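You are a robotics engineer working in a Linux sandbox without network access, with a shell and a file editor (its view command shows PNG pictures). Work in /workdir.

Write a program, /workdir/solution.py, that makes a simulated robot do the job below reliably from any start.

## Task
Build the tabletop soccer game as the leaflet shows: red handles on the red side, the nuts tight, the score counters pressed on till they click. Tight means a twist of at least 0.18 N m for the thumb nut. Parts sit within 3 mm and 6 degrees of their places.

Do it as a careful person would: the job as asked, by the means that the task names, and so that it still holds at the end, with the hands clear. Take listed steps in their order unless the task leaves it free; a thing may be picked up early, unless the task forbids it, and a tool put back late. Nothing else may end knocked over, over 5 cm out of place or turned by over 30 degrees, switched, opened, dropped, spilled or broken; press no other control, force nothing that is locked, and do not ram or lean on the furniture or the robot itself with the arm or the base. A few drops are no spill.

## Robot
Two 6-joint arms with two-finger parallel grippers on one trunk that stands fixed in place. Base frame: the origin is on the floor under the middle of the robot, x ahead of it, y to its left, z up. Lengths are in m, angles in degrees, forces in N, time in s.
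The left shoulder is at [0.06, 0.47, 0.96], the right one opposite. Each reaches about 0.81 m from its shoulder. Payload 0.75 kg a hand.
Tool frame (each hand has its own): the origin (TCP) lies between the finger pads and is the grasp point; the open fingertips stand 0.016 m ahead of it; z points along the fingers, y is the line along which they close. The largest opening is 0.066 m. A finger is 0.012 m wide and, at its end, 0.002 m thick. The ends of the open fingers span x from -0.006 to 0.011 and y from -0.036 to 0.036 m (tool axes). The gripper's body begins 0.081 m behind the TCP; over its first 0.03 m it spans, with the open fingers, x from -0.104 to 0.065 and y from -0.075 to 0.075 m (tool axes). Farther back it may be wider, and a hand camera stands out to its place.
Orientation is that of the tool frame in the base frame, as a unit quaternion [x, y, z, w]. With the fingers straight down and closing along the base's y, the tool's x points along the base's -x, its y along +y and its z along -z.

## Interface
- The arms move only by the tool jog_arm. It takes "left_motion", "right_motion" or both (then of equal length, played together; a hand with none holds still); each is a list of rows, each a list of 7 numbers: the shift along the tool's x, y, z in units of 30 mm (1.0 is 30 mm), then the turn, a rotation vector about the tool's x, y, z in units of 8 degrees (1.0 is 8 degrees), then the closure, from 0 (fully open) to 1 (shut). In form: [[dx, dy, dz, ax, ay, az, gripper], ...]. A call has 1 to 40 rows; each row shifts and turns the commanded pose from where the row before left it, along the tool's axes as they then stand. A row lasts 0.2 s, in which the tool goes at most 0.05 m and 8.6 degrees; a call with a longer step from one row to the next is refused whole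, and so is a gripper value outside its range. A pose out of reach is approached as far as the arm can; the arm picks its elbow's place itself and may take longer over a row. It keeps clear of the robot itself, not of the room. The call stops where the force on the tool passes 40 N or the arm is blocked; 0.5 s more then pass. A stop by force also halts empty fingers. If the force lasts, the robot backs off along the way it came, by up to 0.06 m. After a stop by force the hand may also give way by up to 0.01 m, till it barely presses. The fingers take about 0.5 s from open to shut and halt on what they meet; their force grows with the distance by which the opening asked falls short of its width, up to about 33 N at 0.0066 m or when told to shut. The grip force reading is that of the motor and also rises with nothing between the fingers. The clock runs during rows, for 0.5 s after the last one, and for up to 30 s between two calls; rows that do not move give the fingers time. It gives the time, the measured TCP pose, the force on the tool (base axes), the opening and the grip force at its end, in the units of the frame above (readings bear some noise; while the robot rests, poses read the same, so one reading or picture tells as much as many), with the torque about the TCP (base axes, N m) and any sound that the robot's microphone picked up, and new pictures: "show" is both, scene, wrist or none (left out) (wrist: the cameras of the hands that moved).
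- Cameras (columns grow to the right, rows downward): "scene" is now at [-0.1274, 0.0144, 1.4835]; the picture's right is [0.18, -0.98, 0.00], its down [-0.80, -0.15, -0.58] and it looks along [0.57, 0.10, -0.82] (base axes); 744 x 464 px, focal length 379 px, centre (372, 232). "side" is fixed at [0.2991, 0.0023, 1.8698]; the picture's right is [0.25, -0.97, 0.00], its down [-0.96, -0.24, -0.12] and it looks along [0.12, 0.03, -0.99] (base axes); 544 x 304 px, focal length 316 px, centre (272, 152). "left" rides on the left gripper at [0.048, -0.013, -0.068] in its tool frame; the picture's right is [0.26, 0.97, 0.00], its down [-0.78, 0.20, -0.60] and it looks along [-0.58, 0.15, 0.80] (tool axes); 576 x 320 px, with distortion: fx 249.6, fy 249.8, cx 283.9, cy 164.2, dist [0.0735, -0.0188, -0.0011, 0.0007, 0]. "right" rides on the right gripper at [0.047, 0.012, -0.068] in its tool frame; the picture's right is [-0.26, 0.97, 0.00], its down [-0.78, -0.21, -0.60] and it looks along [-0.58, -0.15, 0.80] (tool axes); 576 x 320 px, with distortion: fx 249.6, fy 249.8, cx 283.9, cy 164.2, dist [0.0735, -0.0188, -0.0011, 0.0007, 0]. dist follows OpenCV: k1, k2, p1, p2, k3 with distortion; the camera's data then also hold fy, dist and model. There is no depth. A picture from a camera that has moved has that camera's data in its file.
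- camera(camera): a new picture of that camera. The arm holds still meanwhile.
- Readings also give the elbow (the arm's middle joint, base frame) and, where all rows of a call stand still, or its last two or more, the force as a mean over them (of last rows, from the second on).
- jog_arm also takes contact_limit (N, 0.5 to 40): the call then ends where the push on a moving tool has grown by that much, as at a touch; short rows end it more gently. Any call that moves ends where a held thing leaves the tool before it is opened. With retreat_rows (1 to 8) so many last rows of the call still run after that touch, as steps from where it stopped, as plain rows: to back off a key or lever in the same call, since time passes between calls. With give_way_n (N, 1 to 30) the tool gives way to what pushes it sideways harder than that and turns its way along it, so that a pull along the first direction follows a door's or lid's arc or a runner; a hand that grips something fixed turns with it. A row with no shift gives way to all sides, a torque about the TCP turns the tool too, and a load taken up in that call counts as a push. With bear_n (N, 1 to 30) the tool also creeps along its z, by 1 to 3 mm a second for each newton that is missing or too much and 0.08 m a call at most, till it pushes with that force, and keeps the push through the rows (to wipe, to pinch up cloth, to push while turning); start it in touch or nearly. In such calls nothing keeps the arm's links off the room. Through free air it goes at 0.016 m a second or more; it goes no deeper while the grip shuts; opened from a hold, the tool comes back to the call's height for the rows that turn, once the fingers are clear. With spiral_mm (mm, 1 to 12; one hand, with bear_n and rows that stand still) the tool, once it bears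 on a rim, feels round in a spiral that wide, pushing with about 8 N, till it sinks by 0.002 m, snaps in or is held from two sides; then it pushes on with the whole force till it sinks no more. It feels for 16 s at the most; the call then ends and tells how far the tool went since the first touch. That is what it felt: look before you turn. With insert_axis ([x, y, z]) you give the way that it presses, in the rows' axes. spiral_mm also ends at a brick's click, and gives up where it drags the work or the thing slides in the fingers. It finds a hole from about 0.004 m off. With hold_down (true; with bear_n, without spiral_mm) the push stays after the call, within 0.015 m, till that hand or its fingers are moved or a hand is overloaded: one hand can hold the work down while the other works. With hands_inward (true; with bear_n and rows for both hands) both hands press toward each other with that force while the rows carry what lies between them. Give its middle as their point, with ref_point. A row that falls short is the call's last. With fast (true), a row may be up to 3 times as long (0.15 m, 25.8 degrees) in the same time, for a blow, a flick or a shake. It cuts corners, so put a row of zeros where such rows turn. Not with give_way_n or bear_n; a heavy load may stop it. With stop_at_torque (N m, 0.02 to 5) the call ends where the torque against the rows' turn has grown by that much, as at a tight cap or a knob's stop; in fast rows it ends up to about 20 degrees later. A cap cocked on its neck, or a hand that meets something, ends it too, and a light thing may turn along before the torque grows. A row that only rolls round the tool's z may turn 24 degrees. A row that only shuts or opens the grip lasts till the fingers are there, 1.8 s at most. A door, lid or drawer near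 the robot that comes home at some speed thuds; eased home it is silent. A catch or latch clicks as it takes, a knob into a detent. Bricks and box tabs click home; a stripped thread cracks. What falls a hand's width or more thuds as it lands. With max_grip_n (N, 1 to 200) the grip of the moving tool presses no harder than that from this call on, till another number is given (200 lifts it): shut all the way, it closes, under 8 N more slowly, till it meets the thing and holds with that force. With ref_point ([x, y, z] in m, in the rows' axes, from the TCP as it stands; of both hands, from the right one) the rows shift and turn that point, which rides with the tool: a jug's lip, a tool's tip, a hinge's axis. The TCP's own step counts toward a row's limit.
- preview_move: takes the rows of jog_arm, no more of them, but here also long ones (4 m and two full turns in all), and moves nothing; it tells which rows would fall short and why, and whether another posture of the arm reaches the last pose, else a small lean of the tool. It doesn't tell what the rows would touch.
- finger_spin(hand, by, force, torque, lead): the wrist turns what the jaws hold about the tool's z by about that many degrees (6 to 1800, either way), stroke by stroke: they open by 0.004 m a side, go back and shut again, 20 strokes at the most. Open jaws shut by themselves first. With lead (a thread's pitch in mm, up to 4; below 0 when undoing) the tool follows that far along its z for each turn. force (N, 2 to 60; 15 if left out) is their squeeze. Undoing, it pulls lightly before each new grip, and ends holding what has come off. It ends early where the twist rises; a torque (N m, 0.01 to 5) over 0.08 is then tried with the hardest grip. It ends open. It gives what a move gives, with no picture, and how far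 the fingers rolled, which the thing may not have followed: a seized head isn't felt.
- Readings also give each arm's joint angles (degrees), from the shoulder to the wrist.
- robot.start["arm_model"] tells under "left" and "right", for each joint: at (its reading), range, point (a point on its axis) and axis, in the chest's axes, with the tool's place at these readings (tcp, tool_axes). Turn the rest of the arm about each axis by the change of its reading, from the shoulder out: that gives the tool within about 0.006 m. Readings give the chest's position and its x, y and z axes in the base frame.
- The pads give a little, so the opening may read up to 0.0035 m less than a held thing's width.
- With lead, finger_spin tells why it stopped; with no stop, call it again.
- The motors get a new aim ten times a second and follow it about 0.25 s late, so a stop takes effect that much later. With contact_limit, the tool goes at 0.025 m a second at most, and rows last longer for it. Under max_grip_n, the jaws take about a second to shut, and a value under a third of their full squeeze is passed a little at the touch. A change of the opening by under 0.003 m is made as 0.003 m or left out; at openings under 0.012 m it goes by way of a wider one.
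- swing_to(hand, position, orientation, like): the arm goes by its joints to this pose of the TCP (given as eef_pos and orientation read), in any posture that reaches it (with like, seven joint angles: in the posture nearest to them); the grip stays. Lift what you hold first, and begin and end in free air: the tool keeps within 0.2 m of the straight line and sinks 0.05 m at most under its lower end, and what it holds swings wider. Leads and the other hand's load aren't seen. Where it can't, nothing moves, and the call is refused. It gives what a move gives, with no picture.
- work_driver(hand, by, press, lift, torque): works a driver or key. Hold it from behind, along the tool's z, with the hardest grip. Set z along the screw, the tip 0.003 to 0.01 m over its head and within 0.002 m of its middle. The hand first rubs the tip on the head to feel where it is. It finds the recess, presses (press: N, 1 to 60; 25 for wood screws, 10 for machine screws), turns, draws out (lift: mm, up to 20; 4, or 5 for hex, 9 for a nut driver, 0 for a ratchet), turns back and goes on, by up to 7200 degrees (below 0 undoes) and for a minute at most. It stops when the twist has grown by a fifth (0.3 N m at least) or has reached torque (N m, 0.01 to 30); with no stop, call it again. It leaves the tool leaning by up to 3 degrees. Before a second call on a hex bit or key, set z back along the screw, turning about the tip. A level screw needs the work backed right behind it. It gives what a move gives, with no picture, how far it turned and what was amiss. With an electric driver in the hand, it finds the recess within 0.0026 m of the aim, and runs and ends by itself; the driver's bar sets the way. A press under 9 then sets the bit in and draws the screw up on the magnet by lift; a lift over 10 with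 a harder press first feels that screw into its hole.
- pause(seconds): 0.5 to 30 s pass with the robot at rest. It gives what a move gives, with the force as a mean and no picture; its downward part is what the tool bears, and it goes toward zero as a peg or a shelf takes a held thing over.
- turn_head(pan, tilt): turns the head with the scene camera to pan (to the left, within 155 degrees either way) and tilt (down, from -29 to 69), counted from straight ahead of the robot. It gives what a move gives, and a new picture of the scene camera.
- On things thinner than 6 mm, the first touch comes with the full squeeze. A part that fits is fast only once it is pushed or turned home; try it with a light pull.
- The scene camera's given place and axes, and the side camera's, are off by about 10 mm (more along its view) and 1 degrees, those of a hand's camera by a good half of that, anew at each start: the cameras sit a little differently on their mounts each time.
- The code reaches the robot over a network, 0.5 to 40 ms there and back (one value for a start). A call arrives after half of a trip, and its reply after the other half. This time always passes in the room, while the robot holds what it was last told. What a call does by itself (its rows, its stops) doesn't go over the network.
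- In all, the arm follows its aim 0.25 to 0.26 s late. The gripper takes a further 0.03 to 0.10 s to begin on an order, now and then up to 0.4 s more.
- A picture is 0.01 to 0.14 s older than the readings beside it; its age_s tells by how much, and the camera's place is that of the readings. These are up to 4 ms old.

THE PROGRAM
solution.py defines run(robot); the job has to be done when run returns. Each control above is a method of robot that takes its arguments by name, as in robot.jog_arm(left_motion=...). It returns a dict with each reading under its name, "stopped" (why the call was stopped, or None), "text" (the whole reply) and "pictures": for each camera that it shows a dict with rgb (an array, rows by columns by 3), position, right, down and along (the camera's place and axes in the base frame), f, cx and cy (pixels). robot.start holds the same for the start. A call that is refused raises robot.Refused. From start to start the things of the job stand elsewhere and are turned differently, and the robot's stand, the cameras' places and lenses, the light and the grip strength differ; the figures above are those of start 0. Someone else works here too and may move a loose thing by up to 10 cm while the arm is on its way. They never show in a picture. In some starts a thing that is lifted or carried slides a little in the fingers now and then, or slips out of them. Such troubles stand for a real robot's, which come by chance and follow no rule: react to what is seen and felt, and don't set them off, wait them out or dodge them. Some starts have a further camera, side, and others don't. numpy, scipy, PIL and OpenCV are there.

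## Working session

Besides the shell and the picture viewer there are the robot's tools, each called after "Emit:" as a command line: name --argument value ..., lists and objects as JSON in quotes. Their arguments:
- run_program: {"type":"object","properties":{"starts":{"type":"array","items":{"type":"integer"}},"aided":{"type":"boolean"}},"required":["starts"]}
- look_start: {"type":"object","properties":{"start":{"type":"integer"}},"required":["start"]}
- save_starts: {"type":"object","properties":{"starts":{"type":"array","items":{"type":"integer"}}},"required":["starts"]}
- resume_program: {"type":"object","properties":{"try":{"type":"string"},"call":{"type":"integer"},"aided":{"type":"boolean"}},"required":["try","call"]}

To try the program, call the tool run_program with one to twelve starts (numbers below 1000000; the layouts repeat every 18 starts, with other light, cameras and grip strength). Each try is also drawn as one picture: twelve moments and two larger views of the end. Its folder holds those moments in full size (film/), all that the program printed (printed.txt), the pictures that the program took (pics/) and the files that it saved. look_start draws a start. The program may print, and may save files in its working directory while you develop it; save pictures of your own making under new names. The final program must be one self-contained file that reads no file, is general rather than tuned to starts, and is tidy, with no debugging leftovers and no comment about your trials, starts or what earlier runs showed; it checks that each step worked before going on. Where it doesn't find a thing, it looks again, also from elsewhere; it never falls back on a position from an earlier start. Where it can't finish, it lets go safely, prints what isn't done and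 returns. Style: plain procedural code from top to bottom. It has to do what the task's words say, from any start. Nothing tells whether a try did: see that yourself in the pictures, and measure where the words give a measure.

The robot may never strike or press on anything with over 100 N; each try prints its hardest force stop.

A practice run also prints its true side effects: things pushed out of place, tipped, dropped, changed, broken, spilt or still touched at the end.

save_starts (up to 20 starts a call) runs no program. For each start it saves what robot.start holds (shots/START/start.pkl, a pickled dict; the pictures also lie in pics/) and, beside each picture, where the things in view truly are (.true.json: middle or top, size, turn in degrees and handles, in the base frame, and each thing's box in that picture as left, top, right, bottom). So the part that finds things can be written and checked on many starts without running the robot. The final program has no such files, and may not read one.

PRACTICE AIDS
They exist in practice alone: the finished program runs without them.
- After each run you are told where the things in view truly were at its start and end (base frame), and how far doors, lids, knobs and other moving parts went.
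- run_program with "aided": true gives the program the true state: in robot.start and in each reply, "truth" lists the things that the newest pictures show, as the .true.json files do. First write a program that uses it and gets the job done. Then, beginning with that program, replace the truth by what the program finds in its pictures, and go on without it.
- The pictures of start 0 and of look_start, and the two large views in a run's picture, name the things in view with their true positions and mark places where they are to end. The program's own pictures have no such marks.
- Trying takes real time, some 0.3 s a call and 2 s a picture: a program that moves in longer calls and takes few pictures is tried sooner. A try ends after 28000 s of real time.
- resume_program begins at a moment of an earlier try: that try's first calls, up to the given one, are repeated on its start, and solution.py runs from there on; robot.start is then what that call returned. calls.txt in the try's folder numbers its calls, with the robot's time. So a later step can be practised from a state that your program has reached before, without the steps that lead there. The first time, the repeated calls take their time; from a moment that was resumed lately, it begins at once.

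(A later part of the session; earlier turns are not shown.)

```bash
cd /workdir && cat src/a_geometry.py src/b_arms.py
```

```text
import cv2
import numpy as np
from scipy.optimize import least_squares
from scipy.spatial import ConvexHull
from scipy.spatial.transform import Rotation

MM = 0.001
DEG = np.pi / 180
UP = np.array([0.0, 0.0, 1.0])


# ---------------------------------------------------------------- poses (4 x 4 matrices, also in stacks)

def pose(p=(0, 0, 0), R=np.eye(3)):
    p, R = np.asarray(p, float), np.asarray(R, float)
    T = np.zeros(np.broadcast_shapes(p.shape[:-1], R.shape[:-2]) + (4, 4))
    T[..., :3, :3], T[..., :3, 3], T[..., 3, 3] = R, p, 1
    return T


def rotation(vector):
    vector = np.asarray(vector, float)
    return Rotation.from_rotvec(vector.reshape(-1, 3)).as_matrix().reshape(vector.shape[:-1] + (3, 3))


def turn(axis, degrees):
    """A pose that turns about 'x', 'y', 'z' or a unit vector."""
    axis = np.eye(3)["xyz".index(axis)] if isinstance(axis, str) else np.asarray(axis)
    return pose(R=rotation(np.asarray(degrees)[..., None] * DEG * axis))


def shift(x=0.0, y=0.0, z=0.0):
    return pose(np.stack(np.broadcast_arrays(x, y, z), -1))


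def inverse(T):
    R = np.swapaxes(T[..., :3, :3], -1, -2)
    return pose(-(R @ T[..., :3, 3:])[..., 0], R)


def apply(T, points):
    """Points (n x 3) under a pose, or under each pose of a stack."""
    points = np.asarray(points, float)
    if points.ndim == 1:
        return T[..., :3, :3] @ points + T[..., :3, 3]
    return points @ np.swapaxes(T[..., :3, :3], -1, -2) + T[..., None, :3, 3]


def turn_of(T):
    """The rotation vector of a pose, in degrees."""
    return Rotation.from_matrix(T[:3, :3]).as_rotvec() / DEG


def nudged(T, x):
    """T shifted by x[:3] (mm) and turned about its own origin by x[3:] (degrees), both in the outer axes."""
    x = np.asarray(x, float)
    return pose(T[..., :3, 3] + x[..., :3] * MM, rotation(x[..., 3:] * DEG) @ T[..., :3, :3])


def nudge_between(A, B):
    """The x for which nudged(A, x) is B."""
    return np.r_[(B[:3, 3] - A[:3, 3]) / MM, turn_of(B @ inverse(A))]


def yaw_of(T):
    return np.arctan2(T[..., 1, 0], T[..., 0, 0]) / DEG


def wrapped(degrees):
    return (degrees + 180) % 360 - 180


def length(v):
    return np.linalg.norm(v, axis=-1)


def ramp(x, zero_at, one_at):
    return np.clip((x - zero_at) / (one_at - zero_at), 0, 1)


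# ---------------------------------------------------------------- solids made of coloured convex pieces (mm)

def block(x0, x1, y0, y1, z0, z1):
    return np.array([[x, y, z] for x in (x0, x1) for y in (y0, y1) for z in (z0, z1)], float)


def prism(outline, axis, start, end):
    return np.array([np.insert(np.array(p, float), axis, t) for p in outline for t in (start, end)])


def lathe(profile, axis=2, at=(0, 0, 0), sides=16):
    """A turned piece; the profile lists (place along the axis, radius)."""
    angles = np.arange(sides) * 2 * np.pi / sides
    return np.array([np.insert([r * np.cos(a), r * np.sin(a)], axis, h) for h, r in profile for a in angles]) + at


def solid(pieces, step=2.0, rounding=0.0):
    """Face planes, corners and points along the edges of a list of (colour, corners). The edges of thick pieces are rounded."""
    planes, first, corners, marks = [], [], [], []
    for colour, points in pieces:
        points = np.asarray(points, float) * MM
        radius = rounding * MM * (colour != "other" and np.ptp(points, axis=0).min() > 2 * MM)
        hull = ConvexHull(points)
        faces, face = np.unique(np.round(hull.equations, 6) + 0.0, axis=0, return_inverse=True)
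        face = face.ravel()
        first.append(len(planes))
        planes += list(faces)
        corners.append(points[hull.vertices])
        for s, neighbours in enumerate(hull.neighbors):
            for j, t in enumerate(neighbours):
                n1, n2 = faces[face[s], :3], faces[face[t], :3]
                a, b = points[np.delete(hull.simplices[s], j)]
                span = length(b - a)
                if t > s and n1 @ n2 < 0.9999 and span > 0.5 * MM:
                    count = max(1, round(span / MM / step))
                    along = (np.arange(count)[:, None] + 0.5) / count
                    marks.append(np.c_[a + (b - a) * along, np.tile(np.r_[(b - a) / span, n1, n2, radius], (count, 1))])
    marks = np.vstack(marks)
    return dict(planes=np.array(planes, np.float32), first=np.array(first), corners=corners,
                colours=np.array([COLOURS.index(c) for c, _ in pieces] + [-1]),
                p=marks[:, :3], tangent=marks[:, 3:6], n1=marks[:, 6:9], n2=marks[:, 9:12], radius=marks[:, 12:])


def cast(model, C, rays):
    """Depth, colour and face normal met by camera rays; C is the solid's pose in the camera."""
    planes = model["planes"]
    slope = planes[:, :3] @ (rays @ C[:3, :3]).T.astype(np.float32)
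    slope[np.abs(slope) < 1e-9] = 1e-9
    t = -(planes[:, :3] @ inverse(C)[:3, 3] + planes[:, 3]).astype(np.float32)[:, None] / slope
    entries = np.where(slope < 0, t, -np.inf)
    near = np.maximum.reduceat(entries, model["first"])
    far = np.minimum.reduceat(np.where(slope > 0, t, np.inf), model["first"])
    near = np.where((near <= far) & (near > 0), near, np.inf)
    piece, depth = near.argmin(0), near.min(0)
    owner = np.searchsorted(model["first"], np.arange(len(planes)), "right") - 1
    face = np.where(owner[:, None] == piece, entries, -np.inf).argmax(0)
    return depth, model["colours"][np.where(np.isfinite(depth), piece, -1)], planes[face, :3]


COLOURS = ["red", "blue", "yellow", "green", "brown", "tan", "cream", "black", "other"]


# ---------------------------------------------------------------- the arms

TABLE = 0.74
HANDS = ("left", "right")
SIDE = {"left": 1, "right": -1}
OPEN = 0.066
UPPER_ARM, FOREARM, WRIST_TO_TCP = np.hypot(0.06, 0.3), 0.3, 0.2
ELBOW_BEND = np.arctan2(0.06, 0.3) / DEG

STATE = {}  # the robot, its last reply and what is known about the table
ARMS = {}   # for each hand: the commanded pose, the grip, what it holds, and its calibration


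def shoulder(hand):
    return np.array([0.06, 0.47 * SIDE[hand], 0.96])


def arm_pose(hand, q):
    """The tool's pose at the six moving joints' angles."""
    q = np.asarray(q, float)
    T = pose(shoulder(hand)) @ turn("z", q[..., 0]) @ turn("y", q[..., 1]) @ shift(0.06, 0, 0.3) @ turn("y", q[..., 2])
    return T @ shift(z=FOREARM) @ turn("z", q[..., 3]) @ turn("y", q[..., 4]) @ turn("z", q[..., 5]) @ shift(z=WRIST_TO_TCP)


def arm_joints(hand, T):
    """The joint angles for a pose of the tool; beyond reach, those of the stretched arm."""
    wrist = T[..., :3, 3] - WRIST_TO_TCP * T[..., :3, 2] - shoulder(hand)
    d = np.clip(length(wrist), 0.1, UPPER_ARM + FOREARM - 1e-6)
    swing = np.arctan2(wrist[..., 1], wrist[..., 0]) / DEG
    slope = np.arccos(wrist[..., 2] / length(wrist))
    upper = (slope - np.arccos((UPPER_ARM ** 2 + d * d - FOREARM ** 2) / (2 * UPPER_ARM * d))) / DEG - ELBOW_BEND
    fore = (slope + np.arccos((FOREARM ** 2 + d * d - UPPER_ARM ** 2) / (2 * FOREARM * d))) / DEG
    M = inverse(turn("z", swing) @ turn("y", fore)) @ T
    return np.stack([swing, upper, fore - upper, np.arctan2(M[..., 1, 2], M[..., 0, 2]) / DEG,
                     np.arccos(M[..., 2, 2].clip(-1, 1)) / DEG, np.arctan2(M[..., 2, 1], -M[..., 2, 0]) / DEG], -1)


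def strain(hand, T):
    """0 for a comfortable posture, more near the arm's limits, infinite beyond them."""
    q = joints_for(hand, T)
    margins = np.stack([(69.2 - q[..., 1]) / 19, (q[..., 2] - 24) / 30, (165 - q[..., 2]) / 15, (115 - np.abs(q[..., 3])) / 40,
                        (q[..., 4] - 14) / 16, (120 - q[..., 4]) / 12, (166 - np.abs(q[..., 5])) / 25], -1)
    return np.where(margins.min(-1) > 0, np.square(1 - margins.clip(0, 1)).sum(-1), np.inf)


def call(control, **arguments):
    """Works one of the robot's controls, and keeps its reply and what was heard. Mishaps raise RuntimeError."""
    try:
        STATE["reply"] = getattr(STATE["robot"], control)(**arguments)
    except STATE["robot"].Refused as refusal:
        raise RuntimeError("%s was refused: %s" % (control, refusal))
    STATE["heard"] += "".join(line for line in STATE["reply"]["text"].splitlines() if line.startswith("heard"))
    return STATE["reply"]


def read_pose(hand):
    reply = STATE["reply"]
    return pose(reply[hand + "_eef_pos"], Rotation.from_quat(reply[hand + "_orientation"]).as_matrix())


def read_joints(hand):
    return arm_joints(hand, read_pose(hand))


def opening(hand):
    return STATE["reply"][hand + "_opening"]


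def tool_pose(hand):
    """Where the tool truly is: the readings with the joints' calibrated offsets."""
    return arm_pose(hand, read_joints(hand) + ARMS[hand]["offsets"])


def joints_for(hand, T):
    """The readings at which the tool truly is at T."""
    return arm_joints(hand, T) - ARMS[hand]["offsets"]


def lags(hand, q):
    """Reading minus command of each joint (friction and weight) while its angle grows, and while it shrinks."""
    out = length(apply(arm_pose(hand, q), [0, 0, -0.1])[:2] - shoulder(hand)[:2])
    usual = [[-0.16, 0.2, -0.2, -0.3, -0.15, -0.2], [0.24, 0.2 + 4.4 * out, 0.95, 0.22, 0.4, 0.25]]
    return usual + ARMS[hand]["trim"]


def commands_for(hand, path, rest):
    """Commands that lead each joint through its friction along the path; at rest they lie amid the dead band."""
    arm, commands = ARMS[hand], []
    for q in path:
        moving = np.abs(q - arm["planned"]) > 0.04
        arm["way"] = np.where(moving, np.sign(q - arm["planned"]), arm["way"])
        arm["planned"] = np.where(moving, q, arm["planned"])
        growing, shrinking = lags(hand, q)
        middle = arm["planned"] - (growing + shrinking) / 2
        commands.append(middle + arm["way"] * (shrinking - growing) / 2)
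    if rest:
        commands += [commands[-1]] * 3 + [middle]
    return arm_pose(hand, commands)


def rows_between(A, B, count, closure):
    D = inverse(A) @ B
    steps = [np.eye(4)] + [pose(D[:3, 3] * k / count, rotation(turn_of(D) * DEG * k / count)) for k in range(1, count + 1)]
    steps = [inverse(a) @ b for a, b in zip(steps, steps[1:])]
    return [[*(S[:3, 3] / 0.03), *(turn_of(S) / 8), closure] for S in steps]


def lose_aim(hand):
    """After a control has moved the hand by itself, the command is only known to lie near the reading."""
    q = read_joints(hand)
    ARMS[hand].update(aim=arm_pose(hand, q - lags(hand, q).mean(0)), planned=q, way=np.zeros(6), lost=True)


def command(aims, **options):
    """Plays commanded poses, equally many for each hand given."""
    rows = {hand: [] for hand in aims}
    for step in zip(*aims.values()):
        moves = [inverse(ARMS[hand]["aim"]) @ T for hand, T in zip(aims, step)]
        only_roll = all(length(D[:3, 3]) + length(D[:2, 2]) < 1e-9 for D in moves)
        count = int(max(max(length(D[:3, 3]) / 0.045, length(turn_of(D)) / (16 if only_roll else 8)) for D in moves)) + 1
        for hand, T in zip(aims, step):
            rows[hand] += rows_between(ARMS[hand]["aim"], T, count, ARMS[hand]["closure"])
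            ARMS[hand]["aim"] = T
    for first in range(0, len(rows[hand]), 40):
        reply = call("jog_arm", **{hand + "_motion": rows[hand][first:first + 40] for hand in aims}, **options)
        if reply["stopped"] or "short by" in reply["text"]:
            print([l[:60] for l in reply["text"].splitlines() if "short" in l or l.startswith((hand + "_ft", hand + "_eef"))])  # DEV
            for hand in aims:
                lose_aim(hand)
            raise RuntimeError("the arm was stopped: %s" % (reply["stopped"] or "a row fell short"))


def follow(paths, rest=True, free=True, **options):
    """Leads the hands along paths of joint readings. Free moves teach how far the joints lag, unless the arm is stretched."""
    before = {hand: read_joints(hand) for hand in paths}
    for hand in paths:
        if rest:
            ARMS[hand]["planned"] = before[hand]
    command({hand: commands_for(hand, path, rest) for hand, path in paths.items()}, **options)
    for hand, path in paths.items():
        arm = ARMS[hand]
        if free:
            miss = (read_joints(hand) - arm["planned"]) * (np.abs(arm["planned"] - before[hand]) > 0.04)
            miss *= ramp(arm["planned"][2] + arm["offsets"][2], 24, 36) / max(np.abs(miss).max() / 0.7, 1)
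            arm["trim"] = (arm["trim"] + miss * np.where(arm["way"] == [[1], [-1]], 0.7, 0.2)).clip(-2.5, 2.5)
        if rest:
            arm["way"] = np.zeros(6)


def eased(count):
    """Shares of a way that begin and end slowly."""
    u = np.arange(1, count + 1) / count
    return (u + u * u * (3 - 2 * u)) / 2


def line(A, B, step=12 * MM):
    """Poses along the straight way from A to B."""
    x = nudge_between(A, B)
    return nudged(A, eased(int(max(length(x[:3]) * MM / step, length(x[3:]) / 4)) + 1)[:, None] * x)


def raised(T, height):
    return shift(z=height) @ T


def glide(hand, T, step=12 * MM, free=True):
    follow({hand: joints_for(hand, line(tool_pose(hand), T, step))}, free=free)


def settle(hand, T, within=0.7):
    """Brings the tool to T in free air, to within so many mm if it can."""
    for _ in range(4):
        glide(hand, T)
        miss = nudge_between(tool_pose(hand), T)
        if length(miss[:3]) < within and length(miss[3:]) < 0.4 * within:
            break


def feel(hand, z, give=2.5, step=1.5, first=0):
    """Lowers the tool to the height z in short steps, until it is held back by about `give` mm (2 to 3 N each). Gives the mm left.
    The lag and the push that it has while it sinks freely are only the joints' friction."""
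    start, free_lag, free_push = tool_pose(hand), 4.5, 4
    ARMS[hand]["planned"] = read_joints(hand)
    trace = []  # DEV
    way = (start[2, 3] - z) / MM
    for down in np.arange(min(max(first, step), way), way + 6, step):
        follow({hand: [joints_for(hand, raised(start, -down * MM))]}, rest=False, free=False)
        lag, push = (tool_pose(hand) - start)[2, 3] / MM + down, STATE["reply"][hand + "_ft_force"][2]
        trace.append("%.1f/%.0f" % (lag, push))  # DEV
        free_lag, free_push = np.clip(lag, 0, free_lag), np.clip(push, 1.5, free_push)
        if down - lag > way - 1 or lag - free_lag + min((push - free_push) / 2, give + 1) > give + 2:
            break
    print("    feel", *trace[-8:], "drift", nudge_between(start, tool_pose(hand))[:2].round(1))  # DEV
    return (tool_pose(hand)[2, 3] - z) / MM


def relax(hand):
    """Takes the push off the tool where it stands."""
    ARMS[hand].update(planned=read_joints(hand), way=np.zeros(6))
    follow({hand: [read_joints(hand)]}, rest=False, free=False)


def set_opening(hand, width, force=200):
    ARMS[hand]["closure"] = float(np.clip(1 - width / OPEN, 0, 1))
    command({hand: [ARMS[hand]["aim"]] * 4}, max_grip_n=force)


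def regain_aim(hand):
    """Tells the arm to be where it is, so that its command is known again."""
    for _ in range(3):
        if ARMS[hand]["lost"]:
            lose_aim(hand)
            T = ARMS[hand]["aim"]
            reply = call("swing_to", hand=hand, position=list(T[:3, 3]), orientation=list(Rotation.from_matrix(T[:3, :3]).as_quat()),
                         like=list(STATE["reply"][hand + "_joint angles"]))
            ARMS[hand]["lost"] = bool(reply["stopped"])


def sweep(hand, A, B, fineness=1):
    """Joint angles along the way by the joints from tool pose A to B."""
    a, b = arm_joints(hand, A), arm_joints(hand, B)
    way = length(np.diff(arm_pose(hand, np.linspace(a, b, 9))[:, :3, 3], axis=0)).sum()
    return a + eased(int(fineness * max(way / 0.03, np.abs(b - a).max() / 6)) + 1)[:, None] * (b - a)


def pointing(heading, tilt, roll=0.0):
    """The tool's turn with the fingers leaning by `tilt` toward `heading`, then rolled about their own axis."""
    return turn("z", heading) @ turn("y", 180 - np.asarray(tilt)) @ turn("z", roll)


def wake(robot):
    STATE.clear()
    STATE.update(robot=robot, reply=robot.start, heard="", front=0.4, letdowns=[])
    for hand in HANDS:
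        lens = view_of(robot.start["pictures"][hand])
        mount = inverse(read_pose(hand)) @ lens["T"]
        ARMS[hand] = {"offsets": np.zeros(6), "trim": np.zeros((2, 6)), "given mount": mount, "mount": mount,
                      "lens": dict(K=lens["K"], hidden=lens["hidden"]), "closure": 0.0, "holds": None}
        lose_aim(hand)
        regain_aim(hand)
```

```bash
cd /workdir && cat src/f_moving.py src/i_handling.py
```

```text
# ---------------------------------------------------------------- keeping clear of things

def gripper_points():
    """Points on the shut fingers (with the side that each opens to) and on the gripper's body."""
    sections = [finger_section(z, 0) for z in (16, 12, 7, 1, -6, -14, -23, -33, -45, -58, -70)]
    finger = np.vstack(sections + [(s[[0, 1]] + s[[2, 3]]) / 2 for s in sections[3:]])
    plate = [(x, y, z) for x in (-40, -20, 0, 20, 40) for y in range(-75, 76, 25) for z in (-81, -111, -141) if z == -81 or abs(x) == 40]
    motor = [(x, y, z) for x in (-104, -82, -60) for y in (-25, 0, 25) for z in (-83, -115, -145, -175)]
    camera = [(x, y, z) for x in (32, 48, 65) for y in (-30, -10, 10, 30) for z in (-60, -85, -110)]
    wrist = lathe([(-140, 45), (-175, 45), (-210, 45), (-245, 45)], sides=8)
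    return (np.vstack([finger, finger * [1, -1, 1]]) * MM, np.repeat([[0, 1, 0], [0, -1, 0]], len(finger), 0),
            np.vstack([plate, motor, camera, wrist]) * MM)


FINGER_POINTS, FINGER_SIDES, BODY_POINTS = gripper_points()
DECK_EDGE = np.array([0.182, 0, 0.865])
OVER_PARTS = TABLE + 0.075


def obstacles(*but):
    """Height maps with three widths of margin. The widest also holds the robot's own deck and the leaflet at the back."""
    heights = heights_of(others(*but))
    wide = widened(heights, 12)
    wide[cells_of(np.array([STATE["front"] + 0.44, 0]))[0]:] = TABLE + 0.32
    wide[:cells_of(DECK_EDGE)[0]] = DECK_EDGE[2]
    return widened(heights, 2), widened(heights, 6), wide


def gap(heights, tools, points):
    """How high the lowest of the points stays over the map, for each tool pose."""
    gaps = [np.zeros(0)]
    for part in np.array_split(tools, len(tools) // 400 + 1):
        spots = apply(part, points)
        gaps.append((spots[..., 2] - heights[cells_of(spots)]).min(-1))
    return np.concatenate(gaps)


def fingers_at(width):
    return FINGER_POINTS + FINGER_SIDES * width / 2


def held_pose(hand):
    return tool_pose(hand) @ ARMS[hand]["grip"]


def letdown_cost(tools):
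    """Makes poses dear that are close to one at which something has gone wrong."""
    cost = np.zeros(len(tools))
    for T in STATE["letdowns"]:
        cost += 2 * (length(tools[:, :3, 3] - T[:3, 3]) < 0.04) * ((tools[:, :3, :3] * T[:3, :3]).sum((1, 2)) > 2.8)
    return cost


def travel(hand, T):
    """Takes the tool to T: up as far as is needed, across by the joints, and down. Loads go low, empty hands high."""
    arm, here, wide = ARMS[hand], tool_pose(hand), obstacles()[2]
    points = np.vstack([BODY_POINTS, fingers_at(opening(hand))])
    if arm["holds"] is None:
        wide = np.maximum(wide, OVER_PARTS)
    else:
        points = np.vstack([points, apply(arm["grip"], arm["holds"]["model"]["p"][::12])])
    routes = []
    for level in np.arange(min(here[2, 3], T[2, 3]), max(here[2, 3], T[2, 3], 1.0) + 0.01, 0.01):
        A, B = raised(here, max(level - here[2, 3], 0)), raised(T, max(level - T[2, 3], 0))
        across = sweep(hand, A, B)
        routes.append((min(gap(wide, arm_pose(hand, sweep(hand, A, B, 3)), points).min(), 0.018), -level, A, across, B))
    _, _, A, across, B = max(routes, key=lambda route: route[:2])
    arm["bound for"] = T
    follow({hand: np.vstack([joints_for(hand, line(here, A, 0.02)), across - arm["offsets"], joints_for(hand, line(B, T, 0.02))])})


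def park(hand):
    """Moves the hand out of the way of the other hand and of the scene camera."""
    spot = shift(0.3, 0.5 * SIDE[hand], 1.05) @ pointing(0, 0)
    if length(tool_pose(hand)[:3, 3] - spot[:3, 3]) > 0.03:
        travel(hand, spot)


def other_hand(hand):
    return HANDS[hand == "left"]


# ---------------------------------------------------------------- looking with the hands' cameras

def hide_fingers(view, mount, width):
    mask = np.zeros(view["hidden"].shape, np.uint8)
    for _, corners in finger_pieces(width, -50):
        shade(view, mask, apply(inverse(mount), corners * MM), 1)
    return view["hidden"] | (cv2.dilate(mask, np.ones((7, 7))) > 0)


def wrist_picture(hand):
    """A new picture of the hand's camera, with the joint readings that belong to it."""
    command({hand: [ARMS[hand]["aim"]]}, show="wrist")
    view = view_of(STATE["reply"]["pictures"][hand])
    view["joints"] = read_joints(hand)
    return view


def wrist_view(hand):
    arm, view = ARMS[hand], wrist_picture(hand)
    view["tool"] = arm_pose(hand, view["joints"] + arm["offsets"])
    view.update(T=view["tool"] @ arm["mount"], white=arm["white"], hidden=hide_fingers(view, arm["mount"], opening(hand)))
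    return view


def viewpoints(hand, target, points, distances, but=()):
    """Tool poses whose camera has the target beside the fingers, with a cost that grows where the points don't show."""
    arm = ARMS[hand]
    heading, tilt, roll, distance = (g.ravel() for g in np.meshgrid(range(0, 360, 30), (0, 15, 30, 45), range(0, 360, 30), distances))
    R = pointing(heading, tilt, roll)
    ray = rays_of(arm["lens"], [arm["lens"]["K"][0, 2], 70])
    spot = apply(arm["mount"], distance[:, None] * ray / length(ray))
    tools = pose(target - (R[:, :3, :3] @ spot[..., None])[..., 0]) @ R
    cost = 2 * strain(hand, tools) + 4 * distance + letdown_cost(tools)
    usable = np.isfinite(cost) & ((tilt > 0) | (heading == 0))
    usable[usable] = gap(np.maximum(obstacles()[2], OVER_PARTS), tools[usable], np.vstack([BODY_POINTS, fingers_at(OPEN)])) > 0.02
    tools, cost = tools[usable], cost[usable]
    if not len(tools):
        return np.eye(4)[None], np.array([np.inf])
    cameras = tools @ arm["mount"]
    sight = cameras[:, None, :3, 3] - points
    steps = points[:, None] + sight[:, :, None] * np.linspace(0.04, 0.6, 20)[:, None]
    unseen = (heights_of(others(*but))[cells_of(steps)] > steps[..., 2]).any(-1)
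    unseen |= at_pixels(hide_fingers(arm["lens"], arm["mount"], OPEN), project(arm["lens"], apply(inverse(cameras), points)))
    slope = np.arccos(sight[..., 2].mean(1) / length(sight.mean(1))) / DEG
    way = np.abs(arm_joints(hand, tools) - read_joints(hand)).max(1)
    return tools, cost + 5 * unseen.mean(1) + ((slope - 22) / 25) ** 2 + way / 500


def look_at(points, distance, but=()):
    """A picture of the points, from about this far, by the hand that sees them best."""
    options = {hand: viewpoints(hand, points.mean(0), points, distance + np.array([0, 0.04, 0.08]), but) for hand in HANDS}
    hand = min(HANDS, key=lambda hand: options[hand][1].min())
    tools, cost = options[hand]
    if not np.isfinite(cost.min()):
        return None
    park(other_hand(hand))
    travel(hand, tools[cost.argmin()])
    set_opening(hand, OPEN)
    return wrist_view(hand)


def look_for(thing):
    """Takes a close look at where the thing was last seen, and more from elsewhere until it is sure. True if it is found."""
    for attempt, within in enumerate((0.035, 0.14, 0.035)):
        near, size = apply(thing["T"], thing["anchor"]), length(thing["corners"] - thing["middle"]).max()
        view = look_at(sample_points(thing, thing["T"]), 0.16 + 0.5 * size + 0.4 * (within - 0.035), [thing])
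        if view is None:
            break
        score = recognise(view, thing, near, within)
        print("look", thing["name"], round(score, 2), show(thing["T"]))  # DEV
        take_in(view, thing)
        keep(view, "look " + thing["name"], [(t, t["T"]) for t in others()])  # DEV
        found = score > least_score(thing)
        sure = length(apply(thing["T"], thing["anchor"]) - near) < 0.025 and (thing["kind"] != "goal" or length(thing["facing"]) > 0.1)
        if found and (sure or attempt == 2):
            return True
        if not found and attempt:
            break
        thing["checked"] = False
        STATE["letdowns"].append(view["tool"])
    forget(thing)
    return False


def locate(thing):
    """Finds the thing with a hand's camera: where it was, where the head's camera sees it, or anywhere on the table."""
    last = middle_of(thing) if thing["T"] is not None else np.array([STATE["front"] + 0.2, -0.25, TABLE])
    if thing["T"] is not None and look_for(thing):
        return True
    for hand in HANDS:
        park(hand)
    survey(scene_view(), [thing])
    if thing["T"] is not None and look_for(thing):
        return True
    thing["misses"] += 1
    spots = np.mgrid[0.06:0.4:0.15, STATE["right"] + 0.12:STATE["left"] - 0.08:0.17, :1].reshape(3, -1).T + [STATE["front"], 0, TABLE]
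    for spot in sorted(spots, key=lambda spot: length(spot - last)):
        view = look_at(spot + block(-60, 60, -70, 70, 15, 16) * MM, 0.22)
        if view is not None:
            take_in(view)
            keep(view, "sweep " + thing["name"], [(t, t["T"]) for t in others()])  # DEV
            if thing["T"] is not None and look_for(thing):
                return True
    return False


# ---------------------------------------------------------------- calibration: joint offsets and camera mounts

def adjust(sightings, finger_poses):
    """Finds the joints' offsets, the cameras' mounts and the box's pose that agree best with what the cameras saw."""
    box, start = THINGS["box"], THINGS["box"]["T"]

    def unpack(x):
        arms = {hand: (y[:6], nudged(ARMS[hand]["given mount"], y[6:])) for hand, y in zip(HANDS, (x[:12], x[12:24]))}
        return arms, nudged(shift(*start[:2, 3], TABLE) @ turn("z", yaw_of(start)), [x[24], x[25], 0, 0, 0, x[26]])

    def misses(x):
        arms, B = unpack(x)
        return np.array([nudge_between(B, arm_pose(hand, q + arms[hand][0]) @ arms[hand][1] @ C) for hand, q, C in sightings])

    def residuals(x):
        fingers = [nudge_between(np.eye(4), unpack(x)[0][hand][1] @ C) / [0.2, 0.2, 0.5, 0.4, 0.4, 0.1] for hand, C in finger_poses.items()]
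        usual = np.tile([2] * 6 + [10] * 3 + [0.7] * 3, 2)
        return np.r_[(misses(x) / [0.7, 0.7, 0.7, 0.2, 0.2, 0.15]).ravel(), np.ravel(fingers), x[:24] / usual, x[24:] / 50]

    x = least_squares(residuals, np.zeros(27), loss="soft_l1", ftol=1e-4).x
    arms, box["T"] = unpack(x)
    for hand in HANDS:
        ARMS[hand]["offsets"], ARMS[hand]["mount"] = arms[hand]
    return length(misses(x)[:, :3])


def varied_views(hand, count=7):
    """Pictures of the box from postures that differ as much as they can."""
    box = THINGS["box"]
    tools, cost = viewpoints(hand, middle_of(box) + [0, 0.03 * SIDE[hand], 0], sample_points(box, box["T"]), (0.2, 0.25), [box])
    tools = tools[(cost < cost.min() + 2.5) & (tools[:, 2, 3] > TABLE + 0.15)]
    joints = arm_joints(hand, tools) / [15, 15, 25, 30, 25, 80]
    chosen = [length(joints - joints.mean(0)).argmin()]
    while len(chosen) < count:
        chosen.append(length(joints[:, None] - joints[chosen]).min(1).argmax())
    views = []
    for k in sorted(chosen, key=lambda k: joints[k, 5]):
        travel(hand, tools[k])
        views.append(wrist_picture(hand))
    park(hand)
    return views


def calibrate():
    """The readings are some degrees off. Pictures of the box and of the fingers show by how much. True if they agree."""
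    box, sightings, finger_poses, right_way_round = THINGS["box"], [], {}, 0
    fingers = solid(finger_pieces(OPEN, -20), 1)
    for hand in HANDS:
        arm, views = ARMS[hand], varied_views(hand)
        blend = dict(views[0], rgb=np.mean([view["rgb"] for view in views], 0), T=arm["given mount"], layers={})
        spread = np.diag([8, 8, 8, 0.6, 0.6, 0.6])
        T = refine([blend], fingers, search(blend, fingers, np.eye(4), spread, rounds=3)[0], spread, expected=np.eye(4))[0]
        finger_poses[hand] = inverse(blend["T"]) @ T
        arm["mount"] = inverse(finger_poses[hand])
        for view in views:
            view.update(T=arm_pose(hand, view["joints"] + arm["offsets"]) @ arm["mount"], hidden=hide_fingers(view, arm["mount"], OPEN))
        arm["white"] = white_of(views)
        while views:
            view = views.pop()
            view.update(T=arm_pose(hand, view["joints"] + arm["offsets"]) @ arm["mount"], white=arm["white"])
            spread = np.diag([15, 15, 8, 2, 2, 3])
            T, fit = search(view, box["model"], box["T"], spread, rounds=3)
            T, met, _ = refine([view], box["model"], T, spread)
            if fit > 0.5 and met > 0.6:
                sightings.append((hand, view["joints"], inverse(view["T"]) @ T))
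                misses = adjust(sightings, finger_poses)
                right_way_round += match(view, box["model"], T, (), 1500) - match(view, box["model"], T @ turn("z", 180), (), 1500)
    print("way round", right_way_round)  # DEV
    place(box, box["T"] @ turn("z", 180 * (right_way_round < 0)))
    return all(sum(miss < 2.5 for miss, sighting in zip(misses, sightings) if sighting[0] == hand) >= 5 for hand in HANDS) if sightings else False


# ---------------------------------------------------------------- picking up and setting down

PADS = np.array([2.5, 0, 12]) * MM
SHOVE = 0.03


def headroom(tool, width, least):
    """The tool's pose drawn back along the fingers, at least so far, till they are clear of everything."""
    tools = tool @ shift(z=-np.arange(least, 0.16, 2 * MM))
    return tools[np.r_[gap(obstacles()[1], tools[:-1], fingers_at(width)) > 0.008, True].argmax()]


def finger_room(thing, tool, width):
    """The opening at which the fingers pass the part and its neighbours best."""
    heights = obstacles(thing)[1]
    openings = np.minimum(width + np.array([0.02, 0.016, 0.012, 0.008]), OPEN)
    return max(openings, key=lambda opened: min(round(gap(heights, tool[None], fingers_at(opened))[0], 3), 0))


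def shut_on(hand, width):
    set_opening(hand, 0)
    if abs(opening(hand) - width + 0.001) > 0.003:
        raise RuntimeError("the fingers haven't closed on it")


def take_hold(thing, hop):
    """Looks once more from close above the part, and shuts the fingers on it."""
    hand, grasp, width = hop["hand"], hop["grasp"], hop["width"]
    if not np.isfinite(hop["cost"]):
        raise RuntimeError("no grasp reaches it")
    park(other_hand(hand))
    set_opening(hand, OPEN)
    travel(hand, headroom(hop["before"] @ grasp, OPEN, 0.025))
    view = wrist_view(hand)
    T, score = way_round(view, thing, *measure(view, thing, hop["before"], doubt(thing, hop["before"], 2), blockers(others(thing))))
    turned = length(nudge_between(hop["before"], T)[3:])
    print("  hover", round(score, 2), nudge_between(hop["before"], T).round(1))  # DEV
    keep(view, "hover " + thing["name"], [(thing, T)])  # DEV
    if score < least_score(thing) - 0.1 * (turned < 8) or turned > 60:
        thing["checked"] = False
        raise RuntimeError("it isn't where it was")
    thing["T"], tool = T, T @ grasp
    opened = finger_room(thing, tool, width)
    set_opening(hand, opened)
    settle(hand, headroom(tool, opened, 0.012), 1)
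    glide(hand, tool, 4 * MM, free=False)
    print("  down", nudge_between(tool, tool_pose(hand)).round(1), STATE["reply"][hand + "_ft_force"])  # DEV
    if (tool_pose(hand) - tool)[2, 3] > 4.5 * MM:
        raise RuntimeError("the fingers don't get down beside it")
    ARMS[hand]["grip"] = inverse(tool_pose(hand)) @ T
    ARMS[hand]["grip"][1, 3] = inverse(grasp)[1, 3]
    shut_on(hand, width)
    print("  shut", opening(hand), STATE["reply"][hand + "_ft_force"])  # DEV
    ARMS[hand].update({"holds": thing, "may carry": False})
    thing["T"] = None


def lift(hand):
    glide(hand, raised(tool_pose(hand), 0.025), 6 * MM)


def pick_up(thing, hop):
    take_hold(thing, hop)
    ARMS[hop["hand"]]["may carry"] = True
    lift(hop["hand"])


def hover_for(thing, tools, width):
    """Brings the hand that does it best over the easiest of these poses. Gives the hand and that pose."""
    maps = obstacles(thing)
    costs = {hand: awkwardness(hand, tools, width, maps) for hand in HANDS}
    hand = min(HANDS, key=lambda hand: costs[hand].min())
    if not np.isfinite(costs[hand].min()):
        raise RuntimeError("no hand reaches it")
    park(other_hand(hand))
    travel(hand, raised(tools[costs[hand].argmin()], 0.025))
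    return hand, tools[costs[hand].argmin()]


def best_shove(thing):
    """The short push from the side after which the part is easiest to take:
    its direction, the pose from which the shut fingertips give it, and what that and taking the part cost."""
    maps, with_it = obstacles(thing), obstacles()
    corners, ways = apply(thing["T"], thing["corners"]), apply(turn("z", np.arange(0, 360, 30)), X)
    ends = pose(SHOVE * ways) @ thing["T"]
    taking = np.min([grasp_costs(hand, thing, raised(ends, 2 * MM), maps)[0].min(1) for hand in HANDS], 0).clip(0, 20)
    tracks = corners + SHOVE * np.linspace(0.4, 1, 4)[:, None, None, None] * ways[:, None]
    blocked = (maps[0][cells_of(tracks)] > corners[:, 2].min() + 6 * MM).mean((0, 2))
    off_table = tracks[..., 0].min((0, 2)) < STATE["front"] + 0.01
    spots = middle_of(thing) + ways * (((corners - middle_of(thing)) @ ways.T).min(0)[:, None] - 9 * MM)
    spots[:, 2] = np.maximum(maps[0][cells_of(spots)], corners[:, 2].min()) + 5 * MM
    heading, tilt, roll = (g.ravel() for g in np.meshgrid(range(0, 360, 30), range(0, 51, 10), range(0, 360, 90)))
    tools = pose(spots)[:, None] @ pointing(heading, tilt, roll) @ shift(-2.5 * MM, 0, -16 * MM)
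    effort = np.min([awkwardness(hand, tools.reshape(-1, 4, 4), 0, with_it).reshape(tools.shape[:2])
                     + strain(hand, pose(SHOVE * ways)[:, None] @ tools) for hand in HANDS], 0)
    cost = taking + 40 * blocked + 100 * off_table + effort.min(1) / 2 + (spots[:, 2] > corners[:, 2].max() - 3 * MM) * 100
    k = cost.argmin()
    return ways[k], tools[k, effort[k].argmin()], cost[k]


def shove(thing, way, tool):
    """Pushes a part that the fingers can't get round a little way along its support."""
    hand, tool = hover_for(thing, tool[None], 0)
    set_opening(hand, 0.004)
    settle(hand, raised(tool, 0.015), 1)
    glide(hand, tool, 4 * MM, free=False)
    glide(hand, pose((SHOVE + 5 * MM) * way) @ tool, 4 * MM, free=False)
    thing.update(T=pose(SHOVE * way) @ thing["T"], checked=False)
    lift(hand)


def look_in_hand(hand, view):
    """Measures how the part sits between the fingers."""
    arm, thing = ARMS[hand], ARMS[hand]["holds"]
    expected = view["tool"] @ arm["grip"]
    spread = np.kron(np.eye(2), view["tool"][:3, :3])
    spread[:3, 3:] = np.cross(view["tool"][:3, :3].T, expected[:3, 3] - apply(view["tool"], PADS)).T * DEG / MM
    T, score = measure(view, thing, expected, spread * [2, 0.5, 2, 1, 3, 0.8], blockers(fixtures()))
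    print("  in hand", round(score, 2), nudge_between(arm["grip"], inverse(view["tool"]) @ T).round(1), end="")  # DEV
    keep(view, "hand " + thing["name"], [(thing, T)])  # DEV
    if score < least_score(thing) - 0.2 or opening(hand) < 0.003:
        return False
    arm["grip"] = inverse(view["tool"]) @ T
    return True


def tool_for(hand, T):
    """The tool's pose that puts the held part at T."""
    return T @ inverse(ARMS[hand]["grip"])


def let_go(hand, T):
    """Opens the fingers a little, so that the part stays at T, and draws them up."""
    arm, thing = ARMS[hand], ARMS[hand]["holds"]
    relax(hand)
    opened = finger_room(thing, tool_pose(hand), opening(hand))
    arm["holds"], thing["T"] = None, T
    if thing["kind"] in FACES:
        thing["facing"] = 0.15 * T[:3, FACES[thing["kind"]][0]]
    set_opening(hand, opened)
    glide(hand, headroom(tool_pose(hand), opened, 0.02), 6 * MM)


def set_down(hand, T):
    """Sets the part down at a resting place."""
    travel(hand, tool_for(hand, raised(T, 0.015)))
    look_in_hand(hand, wrist_view(hand))
    settle(hand, tool_for(hand, raised(T, 5 * MM)), 1)
    left = feel(hand, tool_for(hand, T)[2, 3] - 4 * MM, give=2, step=1.5)
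    print("  set down", round(left, 1))  # DEV
    let_go(hand, T)


def put_aside(hand):
    """Sets the held part down wherever that is easiest."""
    thing, maps = ARMS[hand]["holds"], obstacles()
    poses = (np.array([end[1] for end in rest_places(thing, maps)])[:, None] @ symmetries_of(thing)).reshape(-1, 4, 4)
    cost = awkwardness(hand, tool_for(hand, poses), opening(hand), maps) + 3 * length(poses[:, :3, 3] - tool_pose(hand)[:3, 3])
    if np.isfinite(cost.min()):
        return set_down(hand, poses[cost.argmin()])
    feel(hand, TABLE, give=3, step=3)
    let_go(hand, held_pose(hand))


def free_hand(hand):
    """After a mishap: sets down what the hand still holds, or notes where it may have fallen, and draws the hand clear."""
    arm, thing = ARMS[hand], ARMS[hand]["holds"]
    regain_aim(hand)
    if thing is not None:
        thing["checked"] = False
        set_opening(hand, 0)
        if opening(hand) > 0.003 and arm["may carry"]:
            arm["may carry"] = False
            return put_aside(hand)
        T = held_pose(hand)
        arm["holds"], thing["T"] = None, raised(T, -max(gap(heights_of(others()), T[None], thing["corners"])[0], 0))
    relax(hand)
    set_opening(hand, opening(hand) + 0.01)
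    glide(hand, headroom(tool_pose(hand), OPEN, 0), 6 * MM)
```

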